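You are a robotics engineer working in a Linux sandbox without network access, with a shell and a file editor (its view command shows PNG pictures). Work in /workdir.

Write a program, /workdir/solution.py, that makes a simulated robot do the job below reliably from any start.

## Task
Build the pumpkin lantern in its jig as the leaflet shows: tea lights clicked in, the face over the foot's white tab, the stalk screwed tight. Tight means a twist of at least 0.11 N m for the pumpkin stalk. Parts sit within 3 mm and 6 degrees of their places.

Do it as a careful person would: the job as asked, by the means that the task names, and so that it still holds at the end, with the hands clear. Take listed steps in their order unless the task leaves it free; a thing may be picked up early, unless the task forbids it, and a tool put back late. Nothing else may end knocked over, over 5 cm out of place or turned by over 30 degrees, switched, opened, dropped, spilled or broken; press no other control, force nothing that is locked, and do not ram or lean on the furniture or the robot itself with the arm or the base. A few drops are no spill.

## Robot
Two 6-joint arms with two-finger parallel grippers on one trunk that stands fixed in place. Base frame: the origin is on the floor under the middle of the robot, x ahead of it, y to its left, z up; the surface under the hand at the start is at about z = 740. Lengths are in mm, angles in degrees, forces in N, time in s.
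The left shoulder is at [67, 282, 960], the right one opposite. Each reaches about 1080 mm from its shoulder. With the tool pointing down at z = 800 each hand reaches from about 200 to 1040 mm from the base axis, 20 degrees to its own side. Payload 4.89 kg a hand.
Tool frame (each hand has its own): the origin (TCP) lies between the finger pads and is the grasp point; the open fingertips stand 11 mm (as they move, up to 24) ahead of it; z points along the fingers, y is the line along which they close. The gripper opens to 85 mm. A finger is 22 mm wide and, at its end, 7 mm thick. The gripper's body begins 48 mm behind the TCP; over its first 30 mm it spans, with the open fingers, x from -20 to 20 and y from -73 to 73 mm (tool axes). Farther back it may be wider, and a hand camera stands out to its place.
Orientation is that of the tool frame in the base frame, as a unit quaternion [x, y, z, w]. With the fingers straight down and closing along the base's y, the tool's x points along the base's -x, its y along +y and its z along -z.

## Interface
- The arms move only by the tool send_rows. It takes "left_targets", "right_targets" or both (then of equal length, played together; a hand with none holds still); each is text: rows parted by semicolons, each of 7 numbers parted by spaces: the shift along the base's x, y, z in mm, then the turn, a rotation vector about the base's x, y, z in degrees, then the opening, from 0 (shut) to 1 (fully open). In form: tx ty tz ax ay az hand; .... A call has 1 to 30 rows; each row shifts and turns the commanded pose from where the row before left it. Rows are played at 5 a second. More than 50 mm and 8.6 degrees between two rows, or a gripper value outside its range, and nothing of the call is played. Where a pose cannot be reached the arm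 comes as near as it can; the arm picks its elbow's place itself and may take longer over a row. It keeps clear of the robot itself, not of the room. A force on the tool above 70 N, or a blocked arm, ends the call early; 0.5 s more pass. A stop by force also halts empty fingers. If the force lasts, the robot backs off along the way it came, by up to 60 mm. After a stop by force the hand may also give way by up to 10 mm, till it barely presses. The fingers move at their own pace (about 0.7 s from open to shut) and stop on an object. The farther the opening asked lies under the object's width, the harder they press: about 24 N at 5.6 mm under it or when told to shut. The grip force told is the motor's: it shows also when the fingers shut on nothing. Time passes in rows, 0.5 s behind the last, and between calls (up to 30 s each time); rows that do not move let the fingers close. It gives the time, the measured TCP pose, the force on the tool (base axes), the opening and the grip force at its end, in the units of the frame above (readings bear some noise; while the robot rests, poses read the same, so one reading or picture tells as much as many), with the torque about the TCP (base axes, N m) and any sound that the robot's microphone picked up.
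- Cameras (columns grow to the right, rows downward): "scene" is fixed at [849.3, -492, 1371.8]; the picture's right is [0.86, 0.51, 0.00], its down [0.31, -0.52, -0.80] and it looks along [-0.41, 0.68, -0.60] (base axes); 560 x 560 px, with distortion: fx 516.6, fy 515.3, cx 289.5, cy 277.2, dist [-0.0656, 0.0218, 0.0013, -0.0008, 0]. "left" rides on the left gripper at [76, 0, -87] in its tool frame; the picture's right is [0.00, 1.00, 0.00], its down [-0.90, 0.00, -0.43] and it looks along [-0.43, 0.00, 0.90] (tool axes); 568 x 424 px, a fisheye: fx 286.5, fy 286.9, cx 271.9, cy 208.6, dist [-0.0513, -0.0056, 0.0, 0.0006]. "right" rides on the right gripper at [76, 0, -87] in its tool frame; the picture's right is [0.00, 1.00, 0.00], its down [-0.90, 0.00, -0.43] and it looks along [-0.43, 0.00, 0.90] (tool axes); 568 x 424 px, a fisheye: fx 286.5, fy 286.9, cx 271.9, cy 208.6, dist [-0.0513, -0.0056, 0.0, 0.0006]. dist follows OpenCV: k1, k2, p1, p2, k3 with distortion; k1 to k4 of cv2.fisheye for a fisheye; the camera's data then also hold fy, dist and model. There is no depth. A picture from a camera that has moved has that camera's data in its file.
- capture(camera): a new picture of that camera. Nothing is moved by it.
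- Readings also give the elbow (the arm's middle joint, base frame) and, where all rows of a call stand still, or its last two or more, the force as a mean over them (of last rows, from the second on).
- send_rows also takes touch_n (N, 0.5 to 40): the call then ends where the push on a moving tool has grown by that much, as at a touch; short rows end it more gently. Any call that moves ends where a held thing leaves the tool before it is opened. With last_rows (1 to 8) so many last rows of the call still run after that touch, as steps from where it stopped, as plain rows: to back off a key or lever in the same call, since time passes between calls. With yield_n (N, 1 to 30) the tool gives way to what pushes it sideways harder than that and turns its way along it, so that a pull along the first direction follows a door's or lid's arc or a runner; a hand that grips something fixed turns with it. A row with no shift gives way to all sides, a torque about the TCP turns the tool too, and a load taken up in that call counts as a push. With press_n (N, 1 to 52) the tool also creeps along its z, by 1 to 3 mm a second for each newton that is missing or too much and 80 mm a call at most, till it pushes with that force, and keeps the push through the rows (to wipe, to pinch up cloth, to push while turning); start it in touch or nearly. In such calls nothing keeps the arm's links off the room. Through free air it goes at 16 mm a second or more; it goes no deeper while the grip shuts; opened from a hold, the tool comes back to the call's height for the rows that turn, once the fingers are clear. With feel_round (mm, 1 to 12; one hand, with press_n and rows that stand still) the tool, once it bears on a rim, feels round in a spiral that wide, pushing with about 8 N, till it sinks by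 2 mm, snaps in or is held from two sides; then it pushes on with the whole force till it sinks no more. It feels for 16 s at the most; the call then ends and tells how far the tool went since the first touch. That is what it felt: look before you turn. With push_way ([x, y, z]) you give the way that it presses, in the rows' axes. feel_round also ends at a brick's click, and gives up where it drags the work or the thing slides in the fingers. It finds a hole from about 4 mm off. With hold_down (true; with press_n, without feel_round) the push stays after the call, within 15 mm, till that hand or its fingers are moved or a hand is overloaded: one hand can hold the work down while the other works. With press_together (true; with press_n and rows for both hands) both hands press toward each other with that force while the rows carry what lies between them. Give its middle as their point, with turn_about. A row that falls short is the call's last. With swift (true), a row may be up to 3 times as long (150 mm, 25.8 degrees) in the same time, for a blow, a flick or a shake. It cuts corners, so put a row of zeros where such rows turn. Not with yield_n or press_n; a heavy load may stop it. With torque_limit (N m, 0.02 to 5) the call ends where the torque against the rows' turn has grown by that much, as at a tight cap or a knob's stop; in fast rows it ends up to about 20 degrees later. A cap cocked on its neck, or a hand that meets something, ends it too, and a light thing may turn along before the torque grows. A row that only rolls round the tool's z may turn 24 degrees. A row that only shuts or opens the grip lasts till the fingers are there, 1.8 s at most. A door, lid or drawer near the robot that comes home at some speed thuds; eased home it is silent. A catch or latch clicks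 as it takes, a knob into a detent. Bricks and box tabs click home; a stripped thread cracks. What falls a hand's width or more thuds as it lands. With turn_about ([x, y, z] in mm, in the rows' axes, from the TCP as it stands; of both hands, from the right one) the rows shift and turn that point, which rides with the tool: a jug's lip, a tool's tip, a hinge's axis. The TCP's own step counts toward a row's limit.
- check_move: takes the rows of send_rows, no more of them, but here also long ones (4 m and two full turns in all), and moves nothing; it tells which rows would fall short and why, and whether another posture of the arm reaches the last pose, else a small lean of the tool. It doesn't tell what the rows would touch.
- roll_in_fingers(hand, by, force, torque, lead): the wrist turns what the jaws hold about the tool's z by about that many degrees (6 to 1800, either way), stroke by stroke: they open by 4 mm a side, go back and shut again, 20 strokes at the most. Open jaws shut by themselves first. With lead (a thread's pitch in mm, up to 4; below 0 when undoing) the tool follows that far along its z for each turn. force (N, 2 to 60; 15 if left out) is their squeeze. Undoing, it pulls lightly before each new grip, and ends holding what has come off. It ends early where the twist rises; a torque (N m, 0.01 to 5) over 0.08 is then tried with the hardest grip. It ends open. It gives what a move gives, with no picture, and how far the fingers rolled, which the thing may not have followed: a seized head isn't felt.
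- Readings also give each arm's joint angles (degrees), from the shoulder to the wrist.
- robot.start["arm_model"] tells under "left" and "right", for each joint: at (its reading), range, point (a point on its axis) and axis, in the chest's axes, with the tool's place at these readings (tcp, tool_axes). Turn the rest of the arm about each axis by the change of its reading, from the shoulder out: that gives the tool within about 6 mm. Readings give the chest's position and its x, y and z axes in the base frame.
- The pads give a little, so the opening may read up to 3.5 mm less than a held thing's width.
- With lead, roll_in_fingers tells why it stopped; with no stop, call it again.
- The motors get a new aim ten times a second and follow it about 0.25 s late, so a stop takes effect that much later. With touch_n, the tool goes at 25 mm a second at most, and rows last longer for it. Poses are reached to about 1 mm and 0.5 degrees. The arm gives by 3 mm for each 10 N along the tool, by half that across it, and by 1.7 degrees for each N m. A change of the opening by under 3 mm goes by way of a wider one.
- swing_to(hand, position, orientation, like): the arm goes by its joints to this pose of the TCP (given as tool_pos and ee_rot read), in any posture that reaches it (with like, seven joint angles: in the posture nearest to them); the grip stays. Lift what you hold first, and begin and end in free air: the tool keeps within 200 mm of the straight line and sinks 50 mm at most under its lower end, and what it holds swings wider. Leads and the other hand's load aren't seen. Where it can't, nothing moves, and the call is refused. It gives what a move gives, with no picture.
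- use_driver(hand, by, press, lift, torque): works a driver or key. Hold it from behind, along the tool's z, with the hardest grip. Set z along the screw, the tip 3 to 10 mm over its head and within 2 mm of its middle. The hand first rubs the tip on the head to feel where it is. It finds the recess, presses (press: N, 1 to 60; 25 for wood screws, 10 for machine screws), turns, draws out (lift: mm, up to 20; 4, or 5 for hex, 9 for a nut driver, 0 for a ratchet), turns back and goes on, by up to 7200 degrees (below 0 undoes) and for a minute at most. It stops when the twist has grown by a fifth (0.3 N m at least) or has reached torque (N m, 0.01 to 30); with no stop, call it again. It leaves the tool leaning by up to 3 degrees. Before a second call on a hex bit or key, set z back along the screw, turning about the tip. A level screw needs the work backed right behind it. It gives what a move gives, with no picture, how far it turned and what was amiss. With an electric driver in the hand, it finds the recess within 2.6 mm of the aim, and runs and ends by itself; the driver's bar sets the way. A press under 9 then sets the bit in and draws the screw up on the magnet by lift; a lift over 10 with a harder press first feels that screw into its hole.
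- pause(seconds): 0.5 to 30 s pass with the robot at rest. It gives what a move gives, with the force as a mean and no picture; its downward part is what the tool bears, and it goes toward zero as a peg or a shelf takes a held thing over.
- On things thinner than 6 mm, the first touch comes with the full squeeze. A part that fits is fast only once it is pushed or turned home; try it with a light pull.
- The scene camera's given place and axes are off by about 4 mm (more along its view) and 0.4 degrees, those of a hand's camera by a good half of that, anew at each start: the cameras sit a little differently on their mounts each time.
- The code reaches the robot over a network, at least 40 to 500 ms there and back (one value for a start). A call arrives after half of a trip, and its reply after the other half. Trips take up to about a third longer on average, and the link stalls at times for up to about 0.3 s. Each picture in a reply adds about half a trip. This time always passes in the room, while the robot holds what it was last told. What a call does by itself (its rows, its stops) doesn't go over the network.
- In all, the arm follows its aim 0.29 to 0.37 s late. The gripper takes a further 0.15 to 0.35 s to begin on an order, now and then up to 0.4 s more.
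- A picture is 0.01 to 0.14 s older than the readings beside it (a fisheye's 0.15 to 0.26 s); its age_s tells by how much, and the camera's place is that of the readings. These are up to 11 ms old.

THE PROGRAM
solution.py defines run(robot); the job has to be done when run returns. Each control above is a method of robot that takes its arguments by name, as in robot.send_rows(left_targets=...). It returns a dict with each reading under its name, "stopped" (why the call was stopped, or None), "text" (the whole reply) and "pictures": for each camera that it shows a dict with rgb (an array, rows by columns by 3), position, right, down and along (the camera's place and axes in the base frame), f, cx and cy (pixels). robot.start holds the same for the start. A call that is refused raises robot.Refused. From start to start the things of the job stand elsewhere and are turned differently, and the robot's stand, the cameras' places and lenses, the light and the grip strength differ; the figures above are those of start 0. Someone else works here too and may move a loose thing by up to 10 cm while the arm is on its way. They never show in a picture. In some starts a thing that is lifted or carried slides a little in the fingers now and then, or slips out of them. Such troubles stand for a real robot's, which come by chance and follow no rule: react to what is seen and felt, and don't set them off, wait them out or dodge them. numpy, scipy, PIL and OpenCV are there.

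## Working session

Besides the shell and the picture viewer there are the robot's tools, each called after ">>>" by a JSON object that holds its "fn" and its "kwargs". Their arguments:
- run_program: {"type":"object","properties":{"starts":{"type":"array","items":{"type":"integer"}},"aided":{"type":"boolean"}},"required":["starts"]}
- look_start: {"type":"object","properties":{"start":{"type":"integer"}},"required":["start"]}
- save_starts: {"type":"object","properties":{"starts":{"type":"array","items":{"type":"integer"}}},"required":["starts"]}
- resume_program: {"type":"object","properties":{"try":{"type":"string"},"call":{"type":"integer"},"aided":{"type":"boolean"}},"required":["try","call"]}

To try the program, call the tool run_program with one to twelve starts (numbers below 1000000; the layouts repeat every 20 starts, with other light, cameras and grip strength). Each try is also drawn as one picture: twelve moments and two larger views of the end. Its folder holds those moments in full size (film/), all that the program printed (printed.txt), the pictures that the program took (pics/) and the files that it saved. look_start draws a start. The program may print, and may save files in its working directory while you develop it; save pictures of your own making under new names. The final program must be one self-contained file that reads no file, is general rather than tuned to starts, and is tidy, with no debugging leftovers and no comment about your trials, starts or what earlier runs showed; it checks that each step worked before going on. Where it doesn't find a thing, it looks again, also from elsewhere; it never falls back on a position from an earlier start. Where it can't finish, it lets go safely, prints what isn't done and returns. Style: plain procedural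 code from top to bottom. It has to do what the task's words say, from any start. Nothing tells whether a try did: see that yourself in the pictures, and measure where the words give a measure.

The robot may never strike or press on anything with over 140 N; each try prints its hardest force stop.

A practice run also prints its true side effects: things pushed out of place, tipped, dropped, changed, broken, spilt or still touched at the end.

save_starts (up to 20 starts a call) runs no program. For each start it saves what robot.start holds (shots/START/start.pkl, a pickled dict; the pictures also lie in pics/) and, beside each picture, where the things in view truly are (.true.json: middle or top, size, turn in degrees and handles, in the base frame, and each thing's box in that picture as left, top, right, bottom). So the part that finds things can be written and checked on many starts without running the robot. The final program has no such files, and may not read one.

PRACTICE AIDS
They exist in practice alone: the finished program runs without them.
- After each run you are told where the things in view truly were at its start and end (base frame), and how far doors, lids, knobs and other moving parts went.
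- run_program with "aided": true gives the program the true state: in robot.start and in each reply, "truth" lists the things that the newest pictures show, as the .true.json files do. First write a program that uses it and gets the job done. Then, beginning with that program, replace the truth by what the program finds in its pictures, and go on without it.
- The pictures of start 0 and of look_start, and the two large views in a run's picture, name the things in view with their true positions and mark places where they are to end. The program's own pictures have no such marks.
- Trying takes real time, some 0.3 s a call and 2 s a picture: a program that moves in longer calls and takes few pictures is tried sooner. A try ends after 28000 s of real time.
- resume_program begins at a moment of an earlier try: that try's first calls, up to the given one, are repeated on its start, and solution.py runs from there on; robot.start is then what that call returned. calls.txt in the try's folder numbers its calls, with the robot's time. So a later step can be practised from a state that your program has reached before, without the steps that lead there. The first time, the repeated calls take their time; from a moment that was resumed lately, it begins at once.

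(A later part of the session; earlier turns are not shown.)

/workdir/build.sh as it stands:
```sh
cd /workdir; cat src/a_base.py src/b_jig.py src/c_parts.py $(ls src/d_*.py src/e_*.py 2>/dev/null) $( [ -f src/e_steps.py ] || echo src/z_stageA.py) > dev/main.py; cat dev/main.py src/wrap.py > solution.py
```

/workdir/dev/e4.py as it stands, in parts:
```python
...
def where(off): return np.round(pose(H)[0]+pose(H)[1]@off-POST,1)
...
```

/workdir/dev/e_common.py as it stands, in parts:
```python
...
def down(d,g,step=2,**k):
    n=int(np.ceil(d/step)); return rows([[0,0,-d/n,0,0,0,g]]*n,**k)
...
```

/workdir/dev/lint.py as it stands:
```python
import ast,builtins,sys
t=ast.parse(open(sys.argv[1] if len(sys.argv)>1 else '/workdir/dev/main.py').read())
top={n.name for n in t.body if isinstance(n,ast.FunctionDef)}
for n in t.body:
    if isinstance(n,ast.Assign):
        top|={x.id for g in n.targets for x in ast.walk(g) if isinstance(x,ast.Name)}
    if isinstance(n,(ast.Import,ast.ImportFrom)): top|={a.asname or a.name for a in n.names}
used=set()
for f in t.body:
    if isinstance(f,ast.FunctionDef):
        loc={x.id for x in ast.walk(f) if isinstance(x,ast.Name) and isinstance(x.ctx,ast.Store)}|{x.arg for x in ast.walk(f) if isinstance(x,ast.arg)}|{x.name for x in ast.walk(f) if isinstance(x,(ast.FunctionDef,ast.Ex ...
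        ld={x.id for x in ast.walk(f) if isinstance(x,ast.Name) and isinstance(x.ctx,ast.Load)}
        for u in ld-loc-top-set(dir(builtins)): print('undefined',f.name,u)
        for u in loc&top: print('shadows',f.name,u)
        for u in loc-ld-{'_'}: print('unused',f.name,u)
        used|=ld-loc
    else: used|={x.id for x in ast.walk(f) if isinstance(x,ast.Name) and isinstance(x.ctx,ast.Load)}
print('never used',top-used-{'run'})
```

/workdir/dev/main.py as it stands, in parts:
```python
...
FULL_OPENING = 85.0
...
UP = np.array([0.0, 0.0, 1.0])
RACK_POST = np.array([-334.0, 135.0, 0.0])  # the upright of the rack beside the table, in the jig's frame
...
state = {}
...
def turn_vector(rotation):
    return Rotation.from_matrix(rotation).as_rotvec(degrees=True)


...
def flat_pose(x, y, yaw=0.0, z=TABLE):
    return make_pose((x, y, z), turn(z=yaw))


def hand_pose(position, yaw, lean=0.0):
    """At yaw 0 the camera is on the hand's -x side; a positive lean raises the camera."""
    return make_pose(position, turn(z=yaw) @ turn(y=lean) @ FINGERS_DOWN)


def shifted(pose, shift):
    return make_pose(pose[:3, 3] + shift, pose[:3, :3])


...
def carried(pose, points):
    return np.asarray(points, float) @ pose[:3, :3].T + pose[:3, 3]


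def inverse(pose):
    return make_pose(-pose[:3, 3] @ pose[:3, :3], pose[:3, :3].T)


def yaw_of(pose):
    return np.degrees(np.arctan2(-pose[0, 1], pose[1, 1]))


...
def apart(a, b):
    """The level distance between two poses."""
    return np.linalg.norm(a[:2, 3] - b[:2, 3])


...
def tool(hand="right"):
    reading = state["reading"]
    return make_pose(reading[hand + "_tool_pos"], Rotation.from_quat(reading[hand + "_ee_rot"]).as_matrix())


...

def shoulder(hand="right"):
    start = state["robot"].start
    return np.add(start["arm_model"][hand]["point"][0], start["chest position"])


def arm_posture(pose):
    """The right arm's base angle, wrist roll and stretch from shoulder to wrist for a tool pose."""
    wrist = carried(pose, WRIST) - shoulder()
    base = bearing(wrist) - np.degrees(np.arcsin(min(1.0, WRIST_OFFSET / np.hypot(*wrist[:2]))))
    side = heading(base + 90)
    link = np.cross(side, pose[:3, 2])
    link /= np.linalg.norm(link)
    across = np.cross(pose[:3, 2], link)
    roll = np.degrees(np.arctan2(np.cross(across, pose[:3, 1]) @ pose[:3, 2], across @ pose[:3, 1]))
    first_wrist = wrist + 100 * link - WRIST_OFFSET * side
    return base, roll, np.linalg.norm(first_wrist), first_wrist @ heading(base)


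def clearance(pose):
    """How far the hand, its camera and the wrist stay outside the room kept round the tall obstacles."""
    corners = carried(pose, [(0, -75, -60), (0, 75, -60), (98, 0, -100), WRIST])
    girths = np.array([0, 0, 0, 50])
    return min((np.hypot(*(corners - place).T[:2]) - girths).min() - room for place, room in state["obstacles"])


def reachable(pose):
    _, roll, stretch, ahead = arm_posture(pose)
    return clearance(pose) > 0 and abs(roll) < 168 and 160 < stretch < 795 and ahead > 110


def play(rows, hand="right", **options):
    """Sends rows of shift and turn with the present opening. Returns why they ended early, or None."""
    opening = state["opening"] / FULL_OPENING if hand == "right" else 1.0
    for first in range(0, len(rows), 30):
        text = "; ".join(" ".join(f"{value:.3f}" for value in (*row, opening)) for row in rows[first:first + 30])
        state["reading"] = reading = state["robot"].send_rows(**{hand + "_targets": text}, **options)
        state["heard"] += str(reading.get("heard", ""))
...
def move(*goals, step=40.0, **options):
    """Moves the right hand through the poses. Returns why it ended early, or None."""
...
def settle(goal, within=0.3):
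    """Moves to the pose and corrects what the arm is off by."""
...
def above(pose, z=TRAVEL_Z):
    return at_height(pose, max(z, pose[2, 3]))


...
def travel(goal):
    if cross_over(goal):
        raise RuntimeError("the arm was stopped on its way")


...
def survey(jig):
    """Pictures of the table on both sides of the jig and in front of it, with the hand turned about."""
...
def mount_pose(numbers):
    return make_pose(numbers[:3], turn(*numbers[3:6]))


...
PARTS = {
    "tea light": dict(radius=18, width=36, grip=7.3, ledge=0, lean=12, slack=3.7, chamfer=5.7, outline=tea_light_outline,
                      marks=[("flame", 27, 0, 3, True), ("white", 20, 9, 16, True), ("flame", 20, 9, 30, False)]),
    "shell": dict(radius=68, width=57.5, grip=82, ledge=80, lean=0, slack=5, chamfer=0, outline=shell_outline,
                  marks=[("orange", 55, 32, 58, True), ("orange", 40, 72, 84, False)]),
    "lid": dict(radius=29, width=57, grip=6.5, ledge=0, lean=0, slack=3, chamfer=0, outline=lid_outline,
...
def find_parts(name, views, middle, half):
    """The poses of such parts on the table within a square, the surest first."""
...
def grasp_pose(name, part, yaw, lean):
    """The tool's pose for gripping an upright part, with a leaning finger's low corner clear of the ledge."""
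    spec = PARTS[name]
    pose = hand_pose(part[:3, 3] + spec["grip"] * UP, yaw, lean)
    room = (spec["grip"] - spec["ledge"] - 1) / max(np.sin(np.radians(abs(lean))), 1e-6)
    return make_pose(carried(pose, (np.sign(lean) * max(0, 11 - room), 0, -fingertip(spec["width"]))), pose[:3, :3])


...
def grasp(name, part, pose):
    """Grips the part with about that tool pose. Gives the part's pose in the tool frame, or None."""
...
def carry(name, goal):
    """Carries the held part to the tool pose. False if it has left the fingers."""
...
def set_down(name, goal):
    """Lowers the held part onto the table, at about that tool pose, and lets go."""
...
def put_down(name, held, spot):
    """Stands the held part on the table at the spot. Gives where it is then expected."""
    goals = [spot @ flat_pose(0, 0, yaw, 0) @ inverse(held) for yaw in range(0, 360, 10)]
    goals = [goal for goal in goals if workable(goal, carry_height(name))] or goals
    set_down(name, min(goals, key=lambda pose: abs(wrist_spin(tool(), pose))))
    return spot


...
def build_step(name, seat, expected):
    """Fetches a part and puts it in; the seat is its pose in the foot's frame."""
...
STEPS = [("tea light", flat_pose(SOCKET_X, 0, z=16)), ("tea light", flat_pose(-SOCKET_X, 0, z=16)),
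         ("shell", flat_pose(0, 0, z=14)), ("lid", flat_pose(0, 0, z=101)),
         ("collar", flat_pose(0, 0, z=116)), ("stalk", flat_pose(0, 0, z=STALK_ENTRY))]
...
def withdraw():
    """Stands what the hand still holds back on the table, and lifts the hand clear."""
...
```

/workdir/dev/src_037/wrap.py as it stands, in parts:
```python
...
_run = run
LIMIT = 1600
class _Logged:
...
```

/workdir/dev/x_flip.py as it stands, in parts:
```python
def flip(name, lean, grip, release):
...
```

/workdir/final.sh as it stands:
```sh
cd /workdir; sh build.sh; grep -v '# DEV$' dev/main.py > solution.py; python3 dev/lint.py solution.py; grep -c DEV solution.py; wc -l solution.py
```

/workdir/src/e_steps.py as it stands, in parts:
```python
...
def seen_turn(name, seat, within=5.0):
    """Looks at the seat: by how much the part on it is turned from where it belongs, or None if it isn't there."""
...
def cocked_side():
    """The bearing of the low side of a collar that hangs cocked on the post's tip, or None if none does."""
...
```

>>> {"fn": "resume_program", "kwargs": {"try": "038_start231", "call": 200, "aided": true}}

```text
start 231: the program ran to its end; ended at 1328 s after 595 calls; force stops 0; side effects: lantern lid is still touched; picture: runs/044_start231/film.png
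truly, at the start (base frame, mm): pumpkin shell middle [392.0, 195.0, 786.0], turned 25.0 degrees; pumpkin lid middle [367.0, -106.0, 748.0], turned 144.0 degrees; leaf collar middle [270.0, -52.0, 744.0], turned -88.0 degrees; tea light middle [582.0, 67.0, 759.0], turned -168.0 degrees; tea light middle [290.0, -175.0, 759.0], turned 86.0 degrees; pumpkin stalk middle [396.0, -195.0, 756.0], turned -120.0 degrees; ball of twine middle [542.0, 229.0, 776.0], turned -80.0 degrees; lantern foot middle [467.0, 35.0, 811.0], turned -90.0 degrees; door gable middle [510.0, -390.0, 811.0], turned -90.0 degrees; leaflet middle [721.0, -45.0, 873.0], turned -90.0 degrees; house side middle [435.0, -390.0, 779.0], turned -90.0 degrees; slotted block middle [435.0, -390.0, 748.0], turned -90.0 degrees; ghost middle [360.0, -390.0, 778.0], turned -90.0 degrees
truly, at the end (base frame, mm): pumpkin shell middle [478.0, 35.0, 800.0], turned -90.0 degrees; pumpkin lid middle [479.0, 34.0, 848.0], turned 121.0 degrees; leaf collar middle [596.0, -44.0, 744.0], turned 160.0 degrees; pumpkin stalk middle [396.0, -195.0, 756.0], turned -120.0 degrees; leaflet middle [721.0, -45.0, 873.0], turned -90.0 degrees; lantern foot middle [467.0, 35.0, 811.0], turned -90.0 degrees; ball of twine middle [542.0, 229.0, 776.0], turned -80.0 degrees; door gable middle [510.0, -390.0, 811.0], turned -90.0 degrees; house side middle [435.0, -390.0, 779.0], turned -90.0 degrees; slotted block middle [435.0, -390.0, 748.0], turned -90.0 degrees; ghost middle [360.0, -390.0, 778.0], turned -90.0 degrees
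around. | The collar lies upside down; turning it over. | The collar is not where it was; looking around. | The collar lies upside down; turning it over. | The collar is not where it was; looking around. | The collar lies upside down; turning it over. | RuntimeError('the collar could not be put in')
wall 1352 cpu 50 sim 1328 calls 595 pics 147
```

```bash
cd /workdir; for d in $(ls -d runs/* | tail -1); do echo $d; grep " X \|cocked\|centred\|Error\|^The" $d/out.txt; grep -A1 "touch_n': 4" $d/moves.txt | grep -A1 "(2[5-9], " | grep -v send_rows | grep -v '^--' | cut -c1-130; done
```

```text
runs/044_start231
  X on seat ([-3, 3, 120], 0, 124.0)
  X STAGED way 4 ([0, 3, 136], 40, 126.0)
   cocked 20 [0.74 0.76 0.71 0.67 0.63 0.59 0.59 0.59 0.59 0.6  0.63 0.67]
  X before ([0, 2, 136], 40, 126.0) low side 20
   centred w 19.2
  X after ([-2, 1, 120], 0, 126.0)
  X on seat ([-2, 2, 120], 0, 126.0)
  X STAGED way 104 ([-2, 4, 134], 41, 133.0)
   cocked 80 [0.68 0.72 0.77 0.79 0.72 0.66 0.61 0.58 0.59 0.59 0.58 0.62]
  X before ([-2, 5, 134], 41, 133.0) low side 80
   centred w 18.8
  X after ([-2, 3, 120], 0, 120.0)
  X on seat ([-1, 2, 120], 0, 120.0)
  X STAGED way 334 ([3, 0, 138], 37, 113.0)
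   cocked 350 [0.8  0.76 0.69 0.66 0.66 0.63 0.61 0.6  0.62 0.65 0.73 0.8 ]
  X before ([3, 0, 138], 37, 113.0) low side 350
   centred w 18.6
  X after ([2, 3, 120], 0, 70.0)
  X on seat ([1, 4, 120], 0, 70.0)
  X STAGED way 268 ([1, -1, 138], 38, 68.0)
   cocked 320 [0.75 0.7  0.73 0.72 0.69 0.7  0.68 0.68 0.71 0.75 0.76 0.77]
  X before ([1, -1, 138], 38, 68.0) low side 320
   centred w 18.7
  X after ([1, 3, 120], 0, 77.0)
  X on seat ([0, 2, 120], 0, 77.0)
  X STAGED way 171 ([-1, 2, 120], 0, 86.0)
  X STAGED way 7 ([4, 3, 136], 37, 87.0)
   cocked 20 [0.8  0.8  0.73 0.64 0.59 0.59 0.57 0.56 0.56 0.57 0.63 0.73]
  X before ([6, 4, 136], 37, 87.0) low side 20
   centred w 22.5
  X after ([8, 1, 136], 46, 86.0)
   cocked 0 [0.71 0.66 0.62 0.56 0.47 0.47 0.48 0.48 0.5  0.53 0.59 0.67]
  X before ([8, 1, 136], 46, 86.0) low side 0
   centred w 28.2
  X after ([8, 1, 136], 46, 85.0)
   cocked 0 [0.71 0.67 0.62 0.56 0.48 0.46 0.48 0.48 0.5  0.53 0.59 0.67]
  X before ([8, 1, 136], 46, 85.0) low side 0
  X after ([117, -78, 4], 180, 160.0)
   cocked 0 [0. 0. 0. 0. 0. 0. 0. 0. 0. 0. 0. 0.]
  X not on seat ([116, -78, 4], 180, 160.0)
The collar lies upside down; turning it over.
The collar is not where it was; looking around.
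The collar lies upside down; turning it over.
The collar is not where it was; looking around.
The collar lies upside down; turning it over.
The collar is not where it was; looking around.
The collar lies upside down; turning it over.
The collar is not where it was; looking around.
The collar lies upside down; turning it over.
The collar is not where it was; looking around.
The collar lies upside down; turning it over.
The collar is not where it was; looking around.
The collar lies upside down; turning it over.
The collar is not where it was; looking around.
The collar lies upside down; turning it over.
RuntimeError('the collar could not be put in')
    t 441.0 [478.3, 36.3, 904.7] F [0.4, 0.4, -0.3] T [0.02, 0.01, 0.03] w 29.0 0.1 q7 -74.8  
    t 511.8 [478.0, 35.8, 905.1] F [-0.2, 0.6, 0.0] T [0.02, 0.02, 0.01] w 29.0 0.0 q7 44.8  
    t 579.1 [479.3, 36.3, 903.9] F [0.3, -0.3, 0.1] T [-0.01, 0.01, -0.01] w 28.8 0.1 q7 -44.9  
    t 659.8 [481.3, 33.5, 904.9] F [-0.4, 0.8, 0.6] T [-0.01, -0.01, 0.02] w 28.7 0.1 q7 -15.5  
    t 760.6 [480.0, 35.0, 905.2] F [0.2, -0.3, 1.0] T [0.0, -0.02, 0.05] w 28.7 0.1 q7 -75.2  
    t 801.2 [479.6, 34.4, 906.1] F [1.6, 0.4, 3.5] T [0.03, -0.04, -0.02] w 29.1 0.2 q7 -55.1  
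    t 844.4 [479.7, 34.6, 906.0] F [-0.7, -0.3, 0.8] T [-0.01, -0.01, -0.01] w 29.6 0.1 q7 -55.5 stopped in row 29 (right hand): t
```

```bash
cd /workdir && d=runs/044_start231; grep -A6 "collar t" $d/out.txt | sed -n 1,22p | cut -c1-150; tail -8 $d/moves.txt | cut -c1-230; ls $d/film
```

```text
collar t 863.0
   cand collar [600.7 -44.4] 17 0.95 0.67 0.8
   cand upturned collar [599.4 -44.8] 17 0.95 0.78 0.8
The collar lies upside down; turning it over.
   grasp upturned collar cost 12.0 yaw -19 direct True
collar t 904.8
   cand collar [599.6 -44.3] 17 0.9 0.59 0.72
The collar is not where it was; looking around.
   cand collar [599.5 -44.6] 17 0.92 0.56 0.89
   cand collar [600.3 -44. ] 16 0.96 0.65 0.81
   cand upturned collar [599.1 -44.7] 17 0.96 0.82 0.81
The collar lies upside down; turning it over.
--
collar t 965.0
   cand collar [599.6 -44.6] 17 0.92 0.56 0.7
The collar is not where it was; looking around.
   cand collar [599.5 -44.7] 17 0.93 0.59 0.85
   cand collar [600.6 -43.9] 16 0.94 0.66 0.79
   cand upturned collar [599.2 -44.7] 16 0.94 0.77 0.79
The collar lies upside down; turning it over.
--
collar t 1024.6
591 send_rows {'right_targets': (11, '0.000 0.000 0.000 0.000 0.000 0.000 1.000')} 
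    t 1313.4 [443.2, -70.3, 1048.5] F [0.4, 0.1, 0.1] T [-0.02, -0.01, 0.0] w 85.1 0.0 q7 155.5  
592 send_rows {'right_targets': (1, '0.000 0.000 0.000 0.000 0.000 0.000 1.000')} 
    t 1314.3 [443.3, -70.4, 1048.4] F [0.2, 0.2, 0.6] T [-0.03, -0.01, 0.03] w 85.1 0.0 q7 155.5  
594 send_rows {'right_targets': (18, '0.000 0.000 0.000 0.000 0.000 0.000 0.812')} 
    t 1323.2 [585.4, -38.8, 943.7] F [0.7, 0.3, 0.4] T [0.04, -0.01, -0.01] w 69.1 0.1 q7 46.7  
595 send_rows {'right_targets': (28, '-0.034 -0.015 -4.839 0.001 -0.005 0.009 0.812'), 'touch_n': 5} 
    t 1327.9 [586.0, -39.3, 855.5] F [-0.1, 0.5, -0.7] T [0.02, 0.04, 0.0] w 69.1 0.1 q7 46.1 stopped in row 21 (right hand): the force on the tool changed by as much as was asked; the commanded pose now lies on the row's line, as
00_386s.png
01_430s.png
02_477s.png
03_559s.png
04_620s.png
05_691s.png
06_767s.png
07_852s.png
08_948s.png
09_1113s.png
10_1237s.png
11_1328s.png
```

View /workdir/runs/044_start231/film.png

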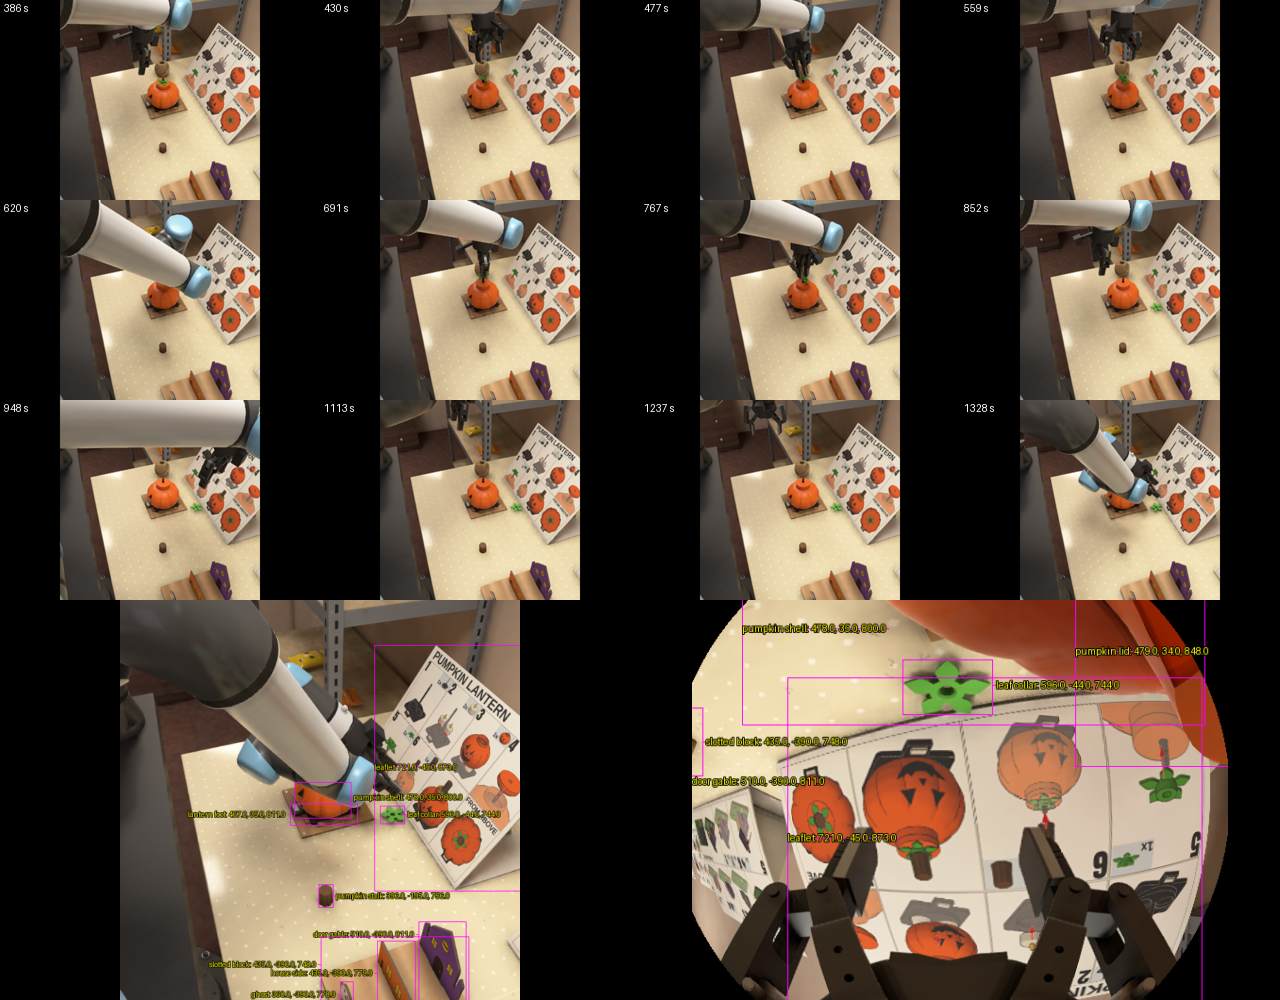

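```bash
cd /workdir && cat dev/x_flip.py; grep -n "def clearest" -A16 src/d_handle.py; grep -n "def grasp(" -A32 src/d_handle.py; grep -n "def stand_up" -A24 src/d_handle.py
```

```text
def flip(name, lean, grip, release):
    old = dict(PARTS[name])
    PARTS[name].update(grip=grip, release=release)
    try:
        part, views = locate(name, state["places"][name][0])
        goal = tipping_pose(name, survey(state["foot"]), part)
        pose, cost = clearest(name, part, views, [(grasp_pose(name, part, yaw, lean), 0) for yaw in range(0, 360, 10)])
        held = grasp(name, part, pose)
        if held is not None and carry(name, hand_pose(above(goal)[:3, 3], yaw_of(goal))):
            set_down(name, goal)
            travel(hand_pose(above(goal)[:3, 3], yaw_of(goal)))
            state["places"][name] = [flat_pose(*goal[:2, 3])]
        print("flipped", name, held is not None)
    except RuntimeError as e:
        print("no flip", e)
    PARTS[name] = old


def run(robot):
    state.update(robot=robot, reading=robot.start, opening=FULL_OPENING, mount=np.eye(4), heard="", load=None, places={})
    state.update(aim=tool()[:3, 3], obstacles=[(tool("left")[:3, 3], 200)])
    try:
        set_up()
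        for name, seat in STEPS[:5]:
            if name == "lid":
                flip("lid", -44, 6, 32)
            if name == "collar":
                flip("collar", -44, 3.5, 27)
            places = state["places"][name]
            build_step(name, seat, places.pop(0) if places else None)
        print("built")
    except RuntimeError as trouble:
        print("Stopped", trouble)
    withdraw()
73:def clearest(name, part, views, options):
74-    """Of grasps, each with a cost of its own, the workable one that keeps the hand farthest from other things."""
75-    options = [(pose, cost) for pose, cost in options if workable(pose, carry_height(name))]
76-    if not options:
77-        raise RuntimeError(f"the {name} is out of reach")
78-    points = np.array([carried(pose, hand_points(approach_width(name))) for pose, _ in options])
79-    fresh = openness(views, points)
80-    ever = np.maximum(fresh, openness(state["survey"] or views, points))
81-    beside = np.linalg.norm(points[..., :2] - part[:2, 3], axis=-1) > PARTS[name]["radius"] + 6
82-    low = points[..., 2] < TABLE + 45
83-    costs = (beside * np.where(low, 1 - fresh, 0.8 * (1 - ever) + 0.05 * (1 - fresh))).sum(1) + [cost for _, cost in options]
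84-    print("   grasp", name, "cost", round(costs.min(), 2), "yaw", round(yaw_of(options[np.argmin(costs)][0])), "direct", options[np.argmin(costs)][1] < 1)  # DEV
85-    return options[np.argmin(costs)]
86-
87-
88-def choose_grasp(name, part, views, seat):
89-    """The best grasp, and whether the part can be put in with it or must be stood nearer first."""
109:def grasp(name, part, pose):
110-    """Grips the part with about that tool pose. Gives the part's pose in the tool frame, or None."""
111-    state["opening"] = approach_width(name)
112-    travel(pose)
113-    if move(shifted(pose, 50 * UP), step=5, touch_n=5):
114-        return None
115-    play([[0.0] * 6])
116-    seen, share = fit_pose(name, [look()], part, (8, 5, 3, 2, 2))
117-    print("   hover", np.round(seen[:2, 3], 2), round(share, 2))  # DEV
118-    if share < 0.45 or apart(seen, part) > 6:
119-        return None
120-    pose = shifted(pose, seen[:3, 3] - part[:3, 3])
121-    settle(shifted(pose, 36 * UP), within=1.0)
122-    if move(pose, step=4, touch_n=4):
123-        return None
124-    settle(pose, within=0.5)
125-    set_opening(0)
126-    if not holding(name):
127-        let_go(name)
128-        return None
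129-    across = tool()[:3, 1] * [1, 1, 0]
130-    centred = shifted(seen, across * (across @ (tool()[:3, 3] - seen[:3, 3])))
131-    gripped, share = fit_pose(name, [look()], centred, (4, 3, 2, 2))
132-    print("   gripped", np.round(inverse(tool())[:3, :3] @ (gripped - centred)[:3, 3], 2), round(share, 2), "w", grip_width(), np.round((inverse(tool()) @ gripped)[:3, 3], 2))  # DEV
133-    if share > 0.55 and apart(gripped, centred) < 2:
134-        centred = shifted(centred, (gripped - centred)[:3, 3])
135-    return inverse(tool()) @ centred
136-
137-
138-def fit_slide(name, view, held):
139-    """How far the held part is down and turned in the fingers, and how well that fits the picture."""
140-    seen = sighting(view, PARTS[name]["outline"], lambda numbers: view["tool"] @ held @ flat_pose(*numbers[:3], z=-numbers[3]))
141-    yaws = (0, -12, 12, -24, 24) if name == "collar" else (0,)
215:def stand_up(name, views):
216-    """Turns over a part that lies upside down. Gives about where it then is."""
217-    upturned = "upturned " + name
218-    found = find_parts(upturned, views, state["foot"][:3, 3], 500) if upturned in PARTS else []
219-    if not found:
220-        raise RuntimeError(f"the {name} was not found standing on the table")
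221-    print(f"The {name} lies upside down; turning it over.")
222-    part, spec = found[0], PARTS[upturned]
223-    goal = tipping_pose(upturned, views, part)
224-    grasps = [(grasp_pose(upturned, part @ grip, yaw_of(part @ grip), spec["lean"]), 0) for grip in spec["grips"]]
225-    held = grasp(upturned, part, clearest(upturned, part, views, grasps)[0])
226-    if held is None:
227-        return part
228-    state["load"] = upturned, held, part
229-    upright = hand_pose(above(goal)[:3, 3], yaw_of(goal))
230-    if carry(upturned, upright):
231-        set_down(upturned, goal)
232-        travel(upright)
233-    return flat_pose(*goal[:2, 3])
234-
235-
```

```bash
cd /workdir && python3 - <<'E'
p='src/d_handle.py'
s=open(p).read()
def rep(a,b):
    global s
    assert s.count(a)==1,a
    s=s.replace(a,b)
rep('''def clearest(name, part, views, options):''','''def was_blocked(pose):
    return any(apart(pose, other) < 15 and np.linalg.norm(turn_vector(pose[:3, :3] @ other[:3, :3].T)) < 15
               for other in state["blocked"])


def clearest(name, part, views, options):''')
rep('''    costs = (beside * np.where(low, 1 - fresh, 0.8 * (1 - ever) + 0.05 * (1 - fresh))).sum(1) + [cost for _, cost in options]
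''','''    costs = (beside * np.where(low, 1 - fresh, 0.8 * (1 - ever) + 0.05 * (1 - fresh))).sum(1)
    costs += [cost + 10 * was_blocked(pose) for pose, cost in options]
''')
rep('''    if move(shifted(pose, 50 * UP), step=5, touch_n=5):
        return None''','''    if move(shifted(pose, 50 * UP), step=5, touch_n=5):
        state["blocked"].append(pose)
        return None''')
rep('''    if move(pose, step=4, touch_n=4):
        return None
    settle(pose, within=0.5)''','''    if move(pose, step=4, touch_n=4):
        state["blocked"].append(pose)
        return None
    settle(pose, within=0.5)''')
rep('''    """Turns over a part that lies upside down. Gives about where it then is."""''',
'''    """Turns over a part that lies upside down, or first moves it out of a cramped place. Gives about where it then is."""''')
rep('''    grasps = [(grasp_pose(upturned, part @ grip, yaw_of(part @ grip), spec["lean"]), 0) for grip in spec["grips"]]
    held = grasp(upturned, part, clearest(upturned, part, views, grasps)[0])
    if held is None:
        return part
    state["load"] = upturned, held, part
    upright = hand_pose(above(goal)[:3, 3], yaw_of(goal))
    if carry(upturned, upright):
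        set_down(upturned, goal)
        travel(upright)
    return flat_pose(*goal[:2, 3])
''','''    grasps = [(grasp_pose(upturned, part @ grip, yaw_of(part @ grip) + change, lean), cost) for grip in spec["grips"]
              for change, lean, cost in ((0, spec["lean"], 0), (0, 0, 4), (180, 0, 4))]
    pose, cramped = clearest(upturned, part, views, grasps)
    held = grasp(upturned, part, pose)
    if held is None:
        return part
    state["load"] = upturned, held, part
    spot, upright = flat_pose(*goal[:2, 3]), hand_pose(above(goal)[:3, 3], yaw_of(goal))
    if cramped:
        put_down(upturned, held, spot)
    elif carry(upturned, upright):
        set_down(upturned, goal)
        travel(upright)
    return spot
''')
open(p,'w').write(s)
p='src/e_steps.py'
s=open(p).read()
rep('''state.update(aim=tool()[:3, 3], obstacles=[(tool("left")[:3, 3], 200)])''','''state.update(aim=tool()[:3, 3], obstacles=[(tool("left")[:3, 3], 200)], blocked=[])''')
open(p,'w').write(s)

t=open('dev/x_flip.py').read()
t=t[:t.index('def run(robot)')]
t+='''
def shoulder(hand="right"):
    return np.array({'left': [59.9, 420.0, 959.9], 'right': [59.9, -420.0, 959.9]}[hand])

def cramp(name, xy):
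    up = "upturned " + name
    views = survey(state["foot"])
    found = find_parts(up, views, state["foot"][:3, 3], 500)
    if not found:
        print("  X not upturned"); return
    part = found[0]
    grasps = [(grasp_pose(up, part @ g, yaw_of(part @ g) + c, 0), 0) for g in PARTS[up]["grips"] for c in (0, 180)]
    held = grasp(up, part, clearest(up, part, views, grasps)[0])
    if held is None:
        print("  X no upright grasp"); return
    goals = [flat_pose(*xy, yaw) @ inverse(held) for yaw in range(0, 360, 10)]
    goal = clearest(up, flat_pose(*xy), views, [(g, 0) for g in goals])[0]
    set_down(up, goal)
    state["places"][name] = [flat_pose(*xy)]
    print("  X cramped", name)

def run(robot):
    state.update(robot=robot, reading=robot.start, opening=FULL_OPENING, heard="", load=None, survey=[], blocked=[])
    state.update(foot=flat_pose(480.2, 35.0, -90.1), mount=mount_pose([-0.22, 2.0, 1.04, -0.27, 0.24, -0.16]))
    state.update(aim=tool()[:3, 3], obstacles=[(carried(state["foot"], RACK_POST), 60)])
    state["places"] = {"lid": [flat_pose(367, -106)], "collar": [flat_pose(270, -50)]}
    try:
        for (name, seat), args, xy in zip(STEPS[3:5], ((6, 32), (3.5, 27)), ((400, -100), (592, -60))):
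            flip(name, -44, *args)
            cramp(name, xy)
            build_step(name, seat, state["places"][name].pop(0))
            print("  X done", name)
    except RuntimeError as trouble:
        print("Stopped", trouble)
    withdraw()
'''
open('dev/x_cramp.py','w').write(t)
E
sh build.sh; cat dev/main.py dev/x_cramp.py src/wrap.py | sed 's/^LIMIT = 1600/LIMIT = 4000/' > solution.py; grep capture runs/038_start231/calls.txt | tail -20 | head -12
```

```text
115 231.8 s capture
127 258.3 s capture
130 262.7 s capture
133 267.0 s capture
137 278.6 s capture
147 291.8 s capture
150 296.5 s capture
165 325.3 s capture
168 330.1 s capture
171 334.2 s capture
175 347.2 s capture
181 354.9 s capture
```

>>> {"fn": "resume_program", "kwargs": {"try": "038_start231", "call": 127}}

```text
start 231: the program ran to its end; ended at 913 s after 361 calls; force stops 0; side effects: none; picture: runs/045_start231/film.png
truly, at the start (base frame, mm): pumpkin shell middle [392.0, 195.0, 786.0], turned 25.0 degrees; pumpkin lid middle [367.0, -106.0, 748.0], turned 144.0 degrees; leaf collar middle [270.0, -52.0, 744.0], turned -88.0 degrees; tea light middle [582.0, 67.0, 759.0], turned -168.0 degrees; tea light middle [290.0, -175.0, 759.0], turned 86.0 degrees; pumpkin stalk middle [396.0, -195.0, 756.0], turned -120.0 degrees; ball of twine middle [542.0, 229.0, 776.0], turned -80.0 degrees; lantern foot middle [467.0, 35.0, 811.0], turned -90.0 degrees; door gable middle [510.0, -390.0, 811.0], turned -90.0 degrees; leaflet middle [721.0, -45.0, 873.0], turned -90.0 degrees; house side middle [435.0, -390.0, 779.0], turned -90.0 degrees; slotted block middle [435.0, -390.0, 748.0], turned -90.0 degrees; ghost middle [360.0, -390.0, 778.0], turned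 -90.0 degrees
truly, at the end (base frame, mm): pumpkin shell middle [478.0, 36.0, 800.0], turned -90.0 degrees; pumpkin lid middle [479.0, 35.0, 848.0], turned -98.0 degrees; leaf collar middle [480.0, 37.0, 860.0], turned 54.0 degrees; tea light middle [480.0, 60.0, 775.0], turned -70.0 degrees; tea light middle [480.0, 10.0, 775.0], turned -80.0 degrees; pumpkin stalk middle [396.0, -195.0, 756.0], turned -120.0 degrees; lantern foot middle [467.0, 35.0, 811.0], turned -90.0 degrees; ball of twine middle [542.0, 229.0, 776.0], turned -80.0 degrees; leaflet middle [721.0, -45.0, 873.0], turned -90.0 degrees
round. | The collar lies upside down; turning it over. | The collar is not where it was; looking around. | The collar lies upside down; turning it over. | The collar is not where it was; looking around. | The collar lies upside down; turning it over. | The collar is not where it was; looking around.
wall 997 cpu 35 sim 913 calls 361 pics 89
```

```bash
cd /workdir; for d in $(ls -d runs/* | tail -1); do echo $d; grep -v "foot \[\|sits\|cand" $d/out.txt | cut -c1-110; grep -c "stopped in" $d/moves.txt; done
```

```text
runs/045_start231
   grasp lid cost 1.1 yaw 50 direct True
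flipped lid False
   grasp upturned lid cost 0.0 yaw 0 direct True
   hover [ 368.49 -106.73] 0.3
  X no upright grasp
lid t 345.1
   grasp lid cost 1.5 yaw -84 direct True
   hover [ 366.63 -106.8 ] 1.0
   gripped [-0.4 -0.  -0. ] 0.98 w 56.9 [-0.73  0.14 26.7 ]
   hold -0.0 -0.6 0.98 w 56.9
   lower [0. 0.] off [-0.23  0.02 -0.  ] 
   home 
  X done lid
   grasp collar cost 2.19 yaw 170 direct True
   hover [269.64 -49.44] 0.48
   gripped [ 1.84 -0.13 -1.77] 0.46 w 21.6 [15.14 -0.14 25.25]
flipped collar True
   grasp upturned collar cost 2.49 yaw -149 direct True
   hover [271.14   8.97] 0.78
   gripped [-0.93 -0.17 -0.01] 0.64 w 53.1 [-9.5  -0.18 22.5 ]
   grasp upturned collar cost 3.08 yaw 0 direct True
  X cramped collar
collar t 583.5
The collar is not where it was; looking around.
The collar lies upside down; turning it over.
   grasp upturned collar cost 3.84 yaw 0 direct True
   hover [590.67 -60.07] 0.7
collar t 648.4
The collar is not where it was; looking around.
The collar lies upside down; turning it over.
   grasp upturned collar cost 6.39 yaw 0 direct False
   hover [591.29 -59.69] 0.78
   gripped [-0.23 -0.51 -0.  ] 0.67 w 53.3 [-8.97 -0.56 23.38]
collar t 739.6
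The collar is not where it was; looking around.
The collar lies upside down; turning it over.
   grasp upturned collar cost 0.0 yaw 149 direct True
   hover [285.97  14.2 ] 0.93
   gripped [-2.65 -1.25  2.57] 0.65 w 53.3 [ 2.09 -1.27 30.03]
collar t 842.4
The collar is not where it was; looking around.
   grasp collar cost 0.0 yaw 54 direct True
   hover [308.8  -79.57] 0.73
   gripped [-0.06 -0.01  0.  ] 0.57 w 22.0 [-0.18 -0.11 28.3 ]
   hold -1.5 0.0 0.62 w 22.0
   lower [0. 0.] off [ 0.35  0.38 -0.  ] 
   home 
  X done collar
9
```

```bash
cd /workdir && sh final.sh && cp solution.py dev/final_046.py && rm -rf dev/src_046 && cp -r src dev/src_046 && diff dev/final_038.py solution.py; awk 'length>140' solution.py | wc -l
```

```text
unused label_outline eye
unused pads_outline eye
unused shell_outline eye
unused collar_outline eye
never used set()
0
1371 solution.py
894a895,899
> def was_blocked(pose):
>     return any(apart(pose, other) < 15 and np.linalg.norm(turn_vector(pose[:3, :3] @ other[:3, :3].T)) < 15
>                for other in state["blocked"])
> 
> 
905c910,911
<     costs = (beside * np.where(low, 1 - fresh, 0.8 * (1 - ever) + 0.05 * (1 - fresh))).sum(1) + [cost for _, cost in options]
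---
>     costs = (beside * np.where(low, 1 - fresh, 0.8 * (1 - ever) + 0.05 * (1 - fresh))).sum(1)
>     costs += [cost + 10 * was_blocked(pose) for pose, cost in options]
934a941
>         state["blocked"].append(pose)
942a950
>         state["blocked"].append(pose)
1034c1042
<     """Turns over a part that lies upside down. Gives about where it then is."""
---
>     """Turns over a part that lies upside down, or first moves it out of a cramped place. Gives about where it then is."""
1042,1043c1050,1053
<     grasps = [(grasp_pose(upturned, part @ grip, yaw_of(part @ grip), spec["lean"]), 0) for grip in spec["grips"]]
<     held = grasp(upturned, part, clearest(upturned, part, views, grasps)[0])
---
>     grasps = [(grasp_pose(upturned, part @ grip, yaw_of(part @ grip) + change, lean), cost) for grip in spec["grips"]
>               for change, lean, cost in ((0, spec["lean"], 0), (0, 0, 4), (180, 0, 4))]
>     pose, cramped = clearest(upturned, part, views, grasps)
>     held = grasp(upturned, part, pose)
1047,1048c1057,1060
<     upright = hand_pose(above(goal)[:3, 3], yaw_of(goal))
<     if carry(upturned, upright):
---
>     spot, upright = flat_pose(*goal[:2, 3]), hand_pose(above(goal)[:3, 3], yaw_of(goal))
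>     if cramped:
>         put_down(upturned, held, spot)
>     elif carry(upturned, upright):
1051c1063
<     return flat_pose(*goal[:2, 3])
---
>     return spot
1246a1259,1294
> def cocked_side():
>     """The bearing of the low side of a collar that hangs cocked on the post's tip, or None if none does."""
>     tip = state["foot"][:3, 3] + (POST_TOP - 2) * UP
>     views = [look_at(tip, facing(tip) + 180 + side, 90) for side in (-65, 0, 65)]
>     disc = np.array([radius * heading(np.arange(0, 360, 10.0)) for radius in (8, 12, 16, 20)])
>     sides = np.arange(0, 360, 10)
>     poses = [make_pose(tip + 3 * heading(side), turn(z=side) @ turn(y=42)) for side in sides]
>     shares = [np.nan_to_num(colour_at(views, "green", carried(pose, disc))).mean() for pose in poses]
>     return sides[np.argmax(shares)] if max(shares) > 0.5 else None
> 
> 
> def free_cocked_collar(low_side):
>     """Strokes the raised leaves level with one finger and centres the hub, so that the collar slides down the post."""
>     on_tip = at_height(state["foot"], TABLE + POST_TOP)
>     poses = [grasp_pose("collar", on_tip, low_side + side, 0) for side in (90, -90)]
>     pose = min(poses, key=lambda pose: abs(arm_posture(pose)[1]))
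>     start = shifted(pose, 9 * heading(low_side) + 20 * UP)
>     state["opening"] = PARTS["collar"]["width"] + 7
>     travel(start)
>     if settle(start) and not move(pose, step=0.8, touch_n=4) and settle(pose):
>         set_opening(PARTS["collar"]["width"] - 3)
>     let_go("collar")
> 
> 
> def fell_onto_seat(name, seat):
>     """Whether a part that has slipped lies on its seat; a collar that has caught on the post is helped down."""
>     for _ in range(4):
>         if seen_turn(name, seat, within=8.0) is not None:
>             return True
>         low_side = cocked_side() if name == "collar" else None
>         if low_side is None:
>             break
>         free_cocked_collar(low_side)
>     return False
> 
> 
1256c1304
<         seated = seen_turn(name, seat, within=8.0) is not None and grip_seated(name, goal)
---
>         seated = fell_onto_seat(name, seat) and grip_seated(name, goal)
1312c1360
<     state.update(aim=tool()[:3, 3], obstacles=[(tool("left")[:3, 3], 200)])
---
>     state.update(aim=tool()[:3, 3], obstacles=[(tool("left")[:3, 3], 200)], blocked=[])
0
```

```bash
cd /workdir && python3 - <<'E'
p='src/e_steps.py'
s=open(p).read()
a='''    for _ in range(4):
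        if seen_turn(name, seat, within=8.0) is not None:
            return True
        low_side = cocked_side() if name == "collar" else None
'''
b='''    for attempt in range(5):
        if seen_turn(name, seat, within=8.0) is not None:
            return True
        low_side = cocked_side() if name == "collar" and attempt < 4 else None
'''
assert s.count(a)==1
open(p,'w').write(s.replace(a,b))
E
sh final.sh && cp solution.py dev/final_046.py && python3 -c "import ast;ast.parse(open('solution.py').read())" && md5sum solution.py
```

```text
unused label_outline eye
unused pads_outline eye
unused shell_outline eye
unused collar_outline eye
never used set()
0
1371 solution.py
efc8ca1dffdec9fef02f5c478f72b9d8  solution.py
```

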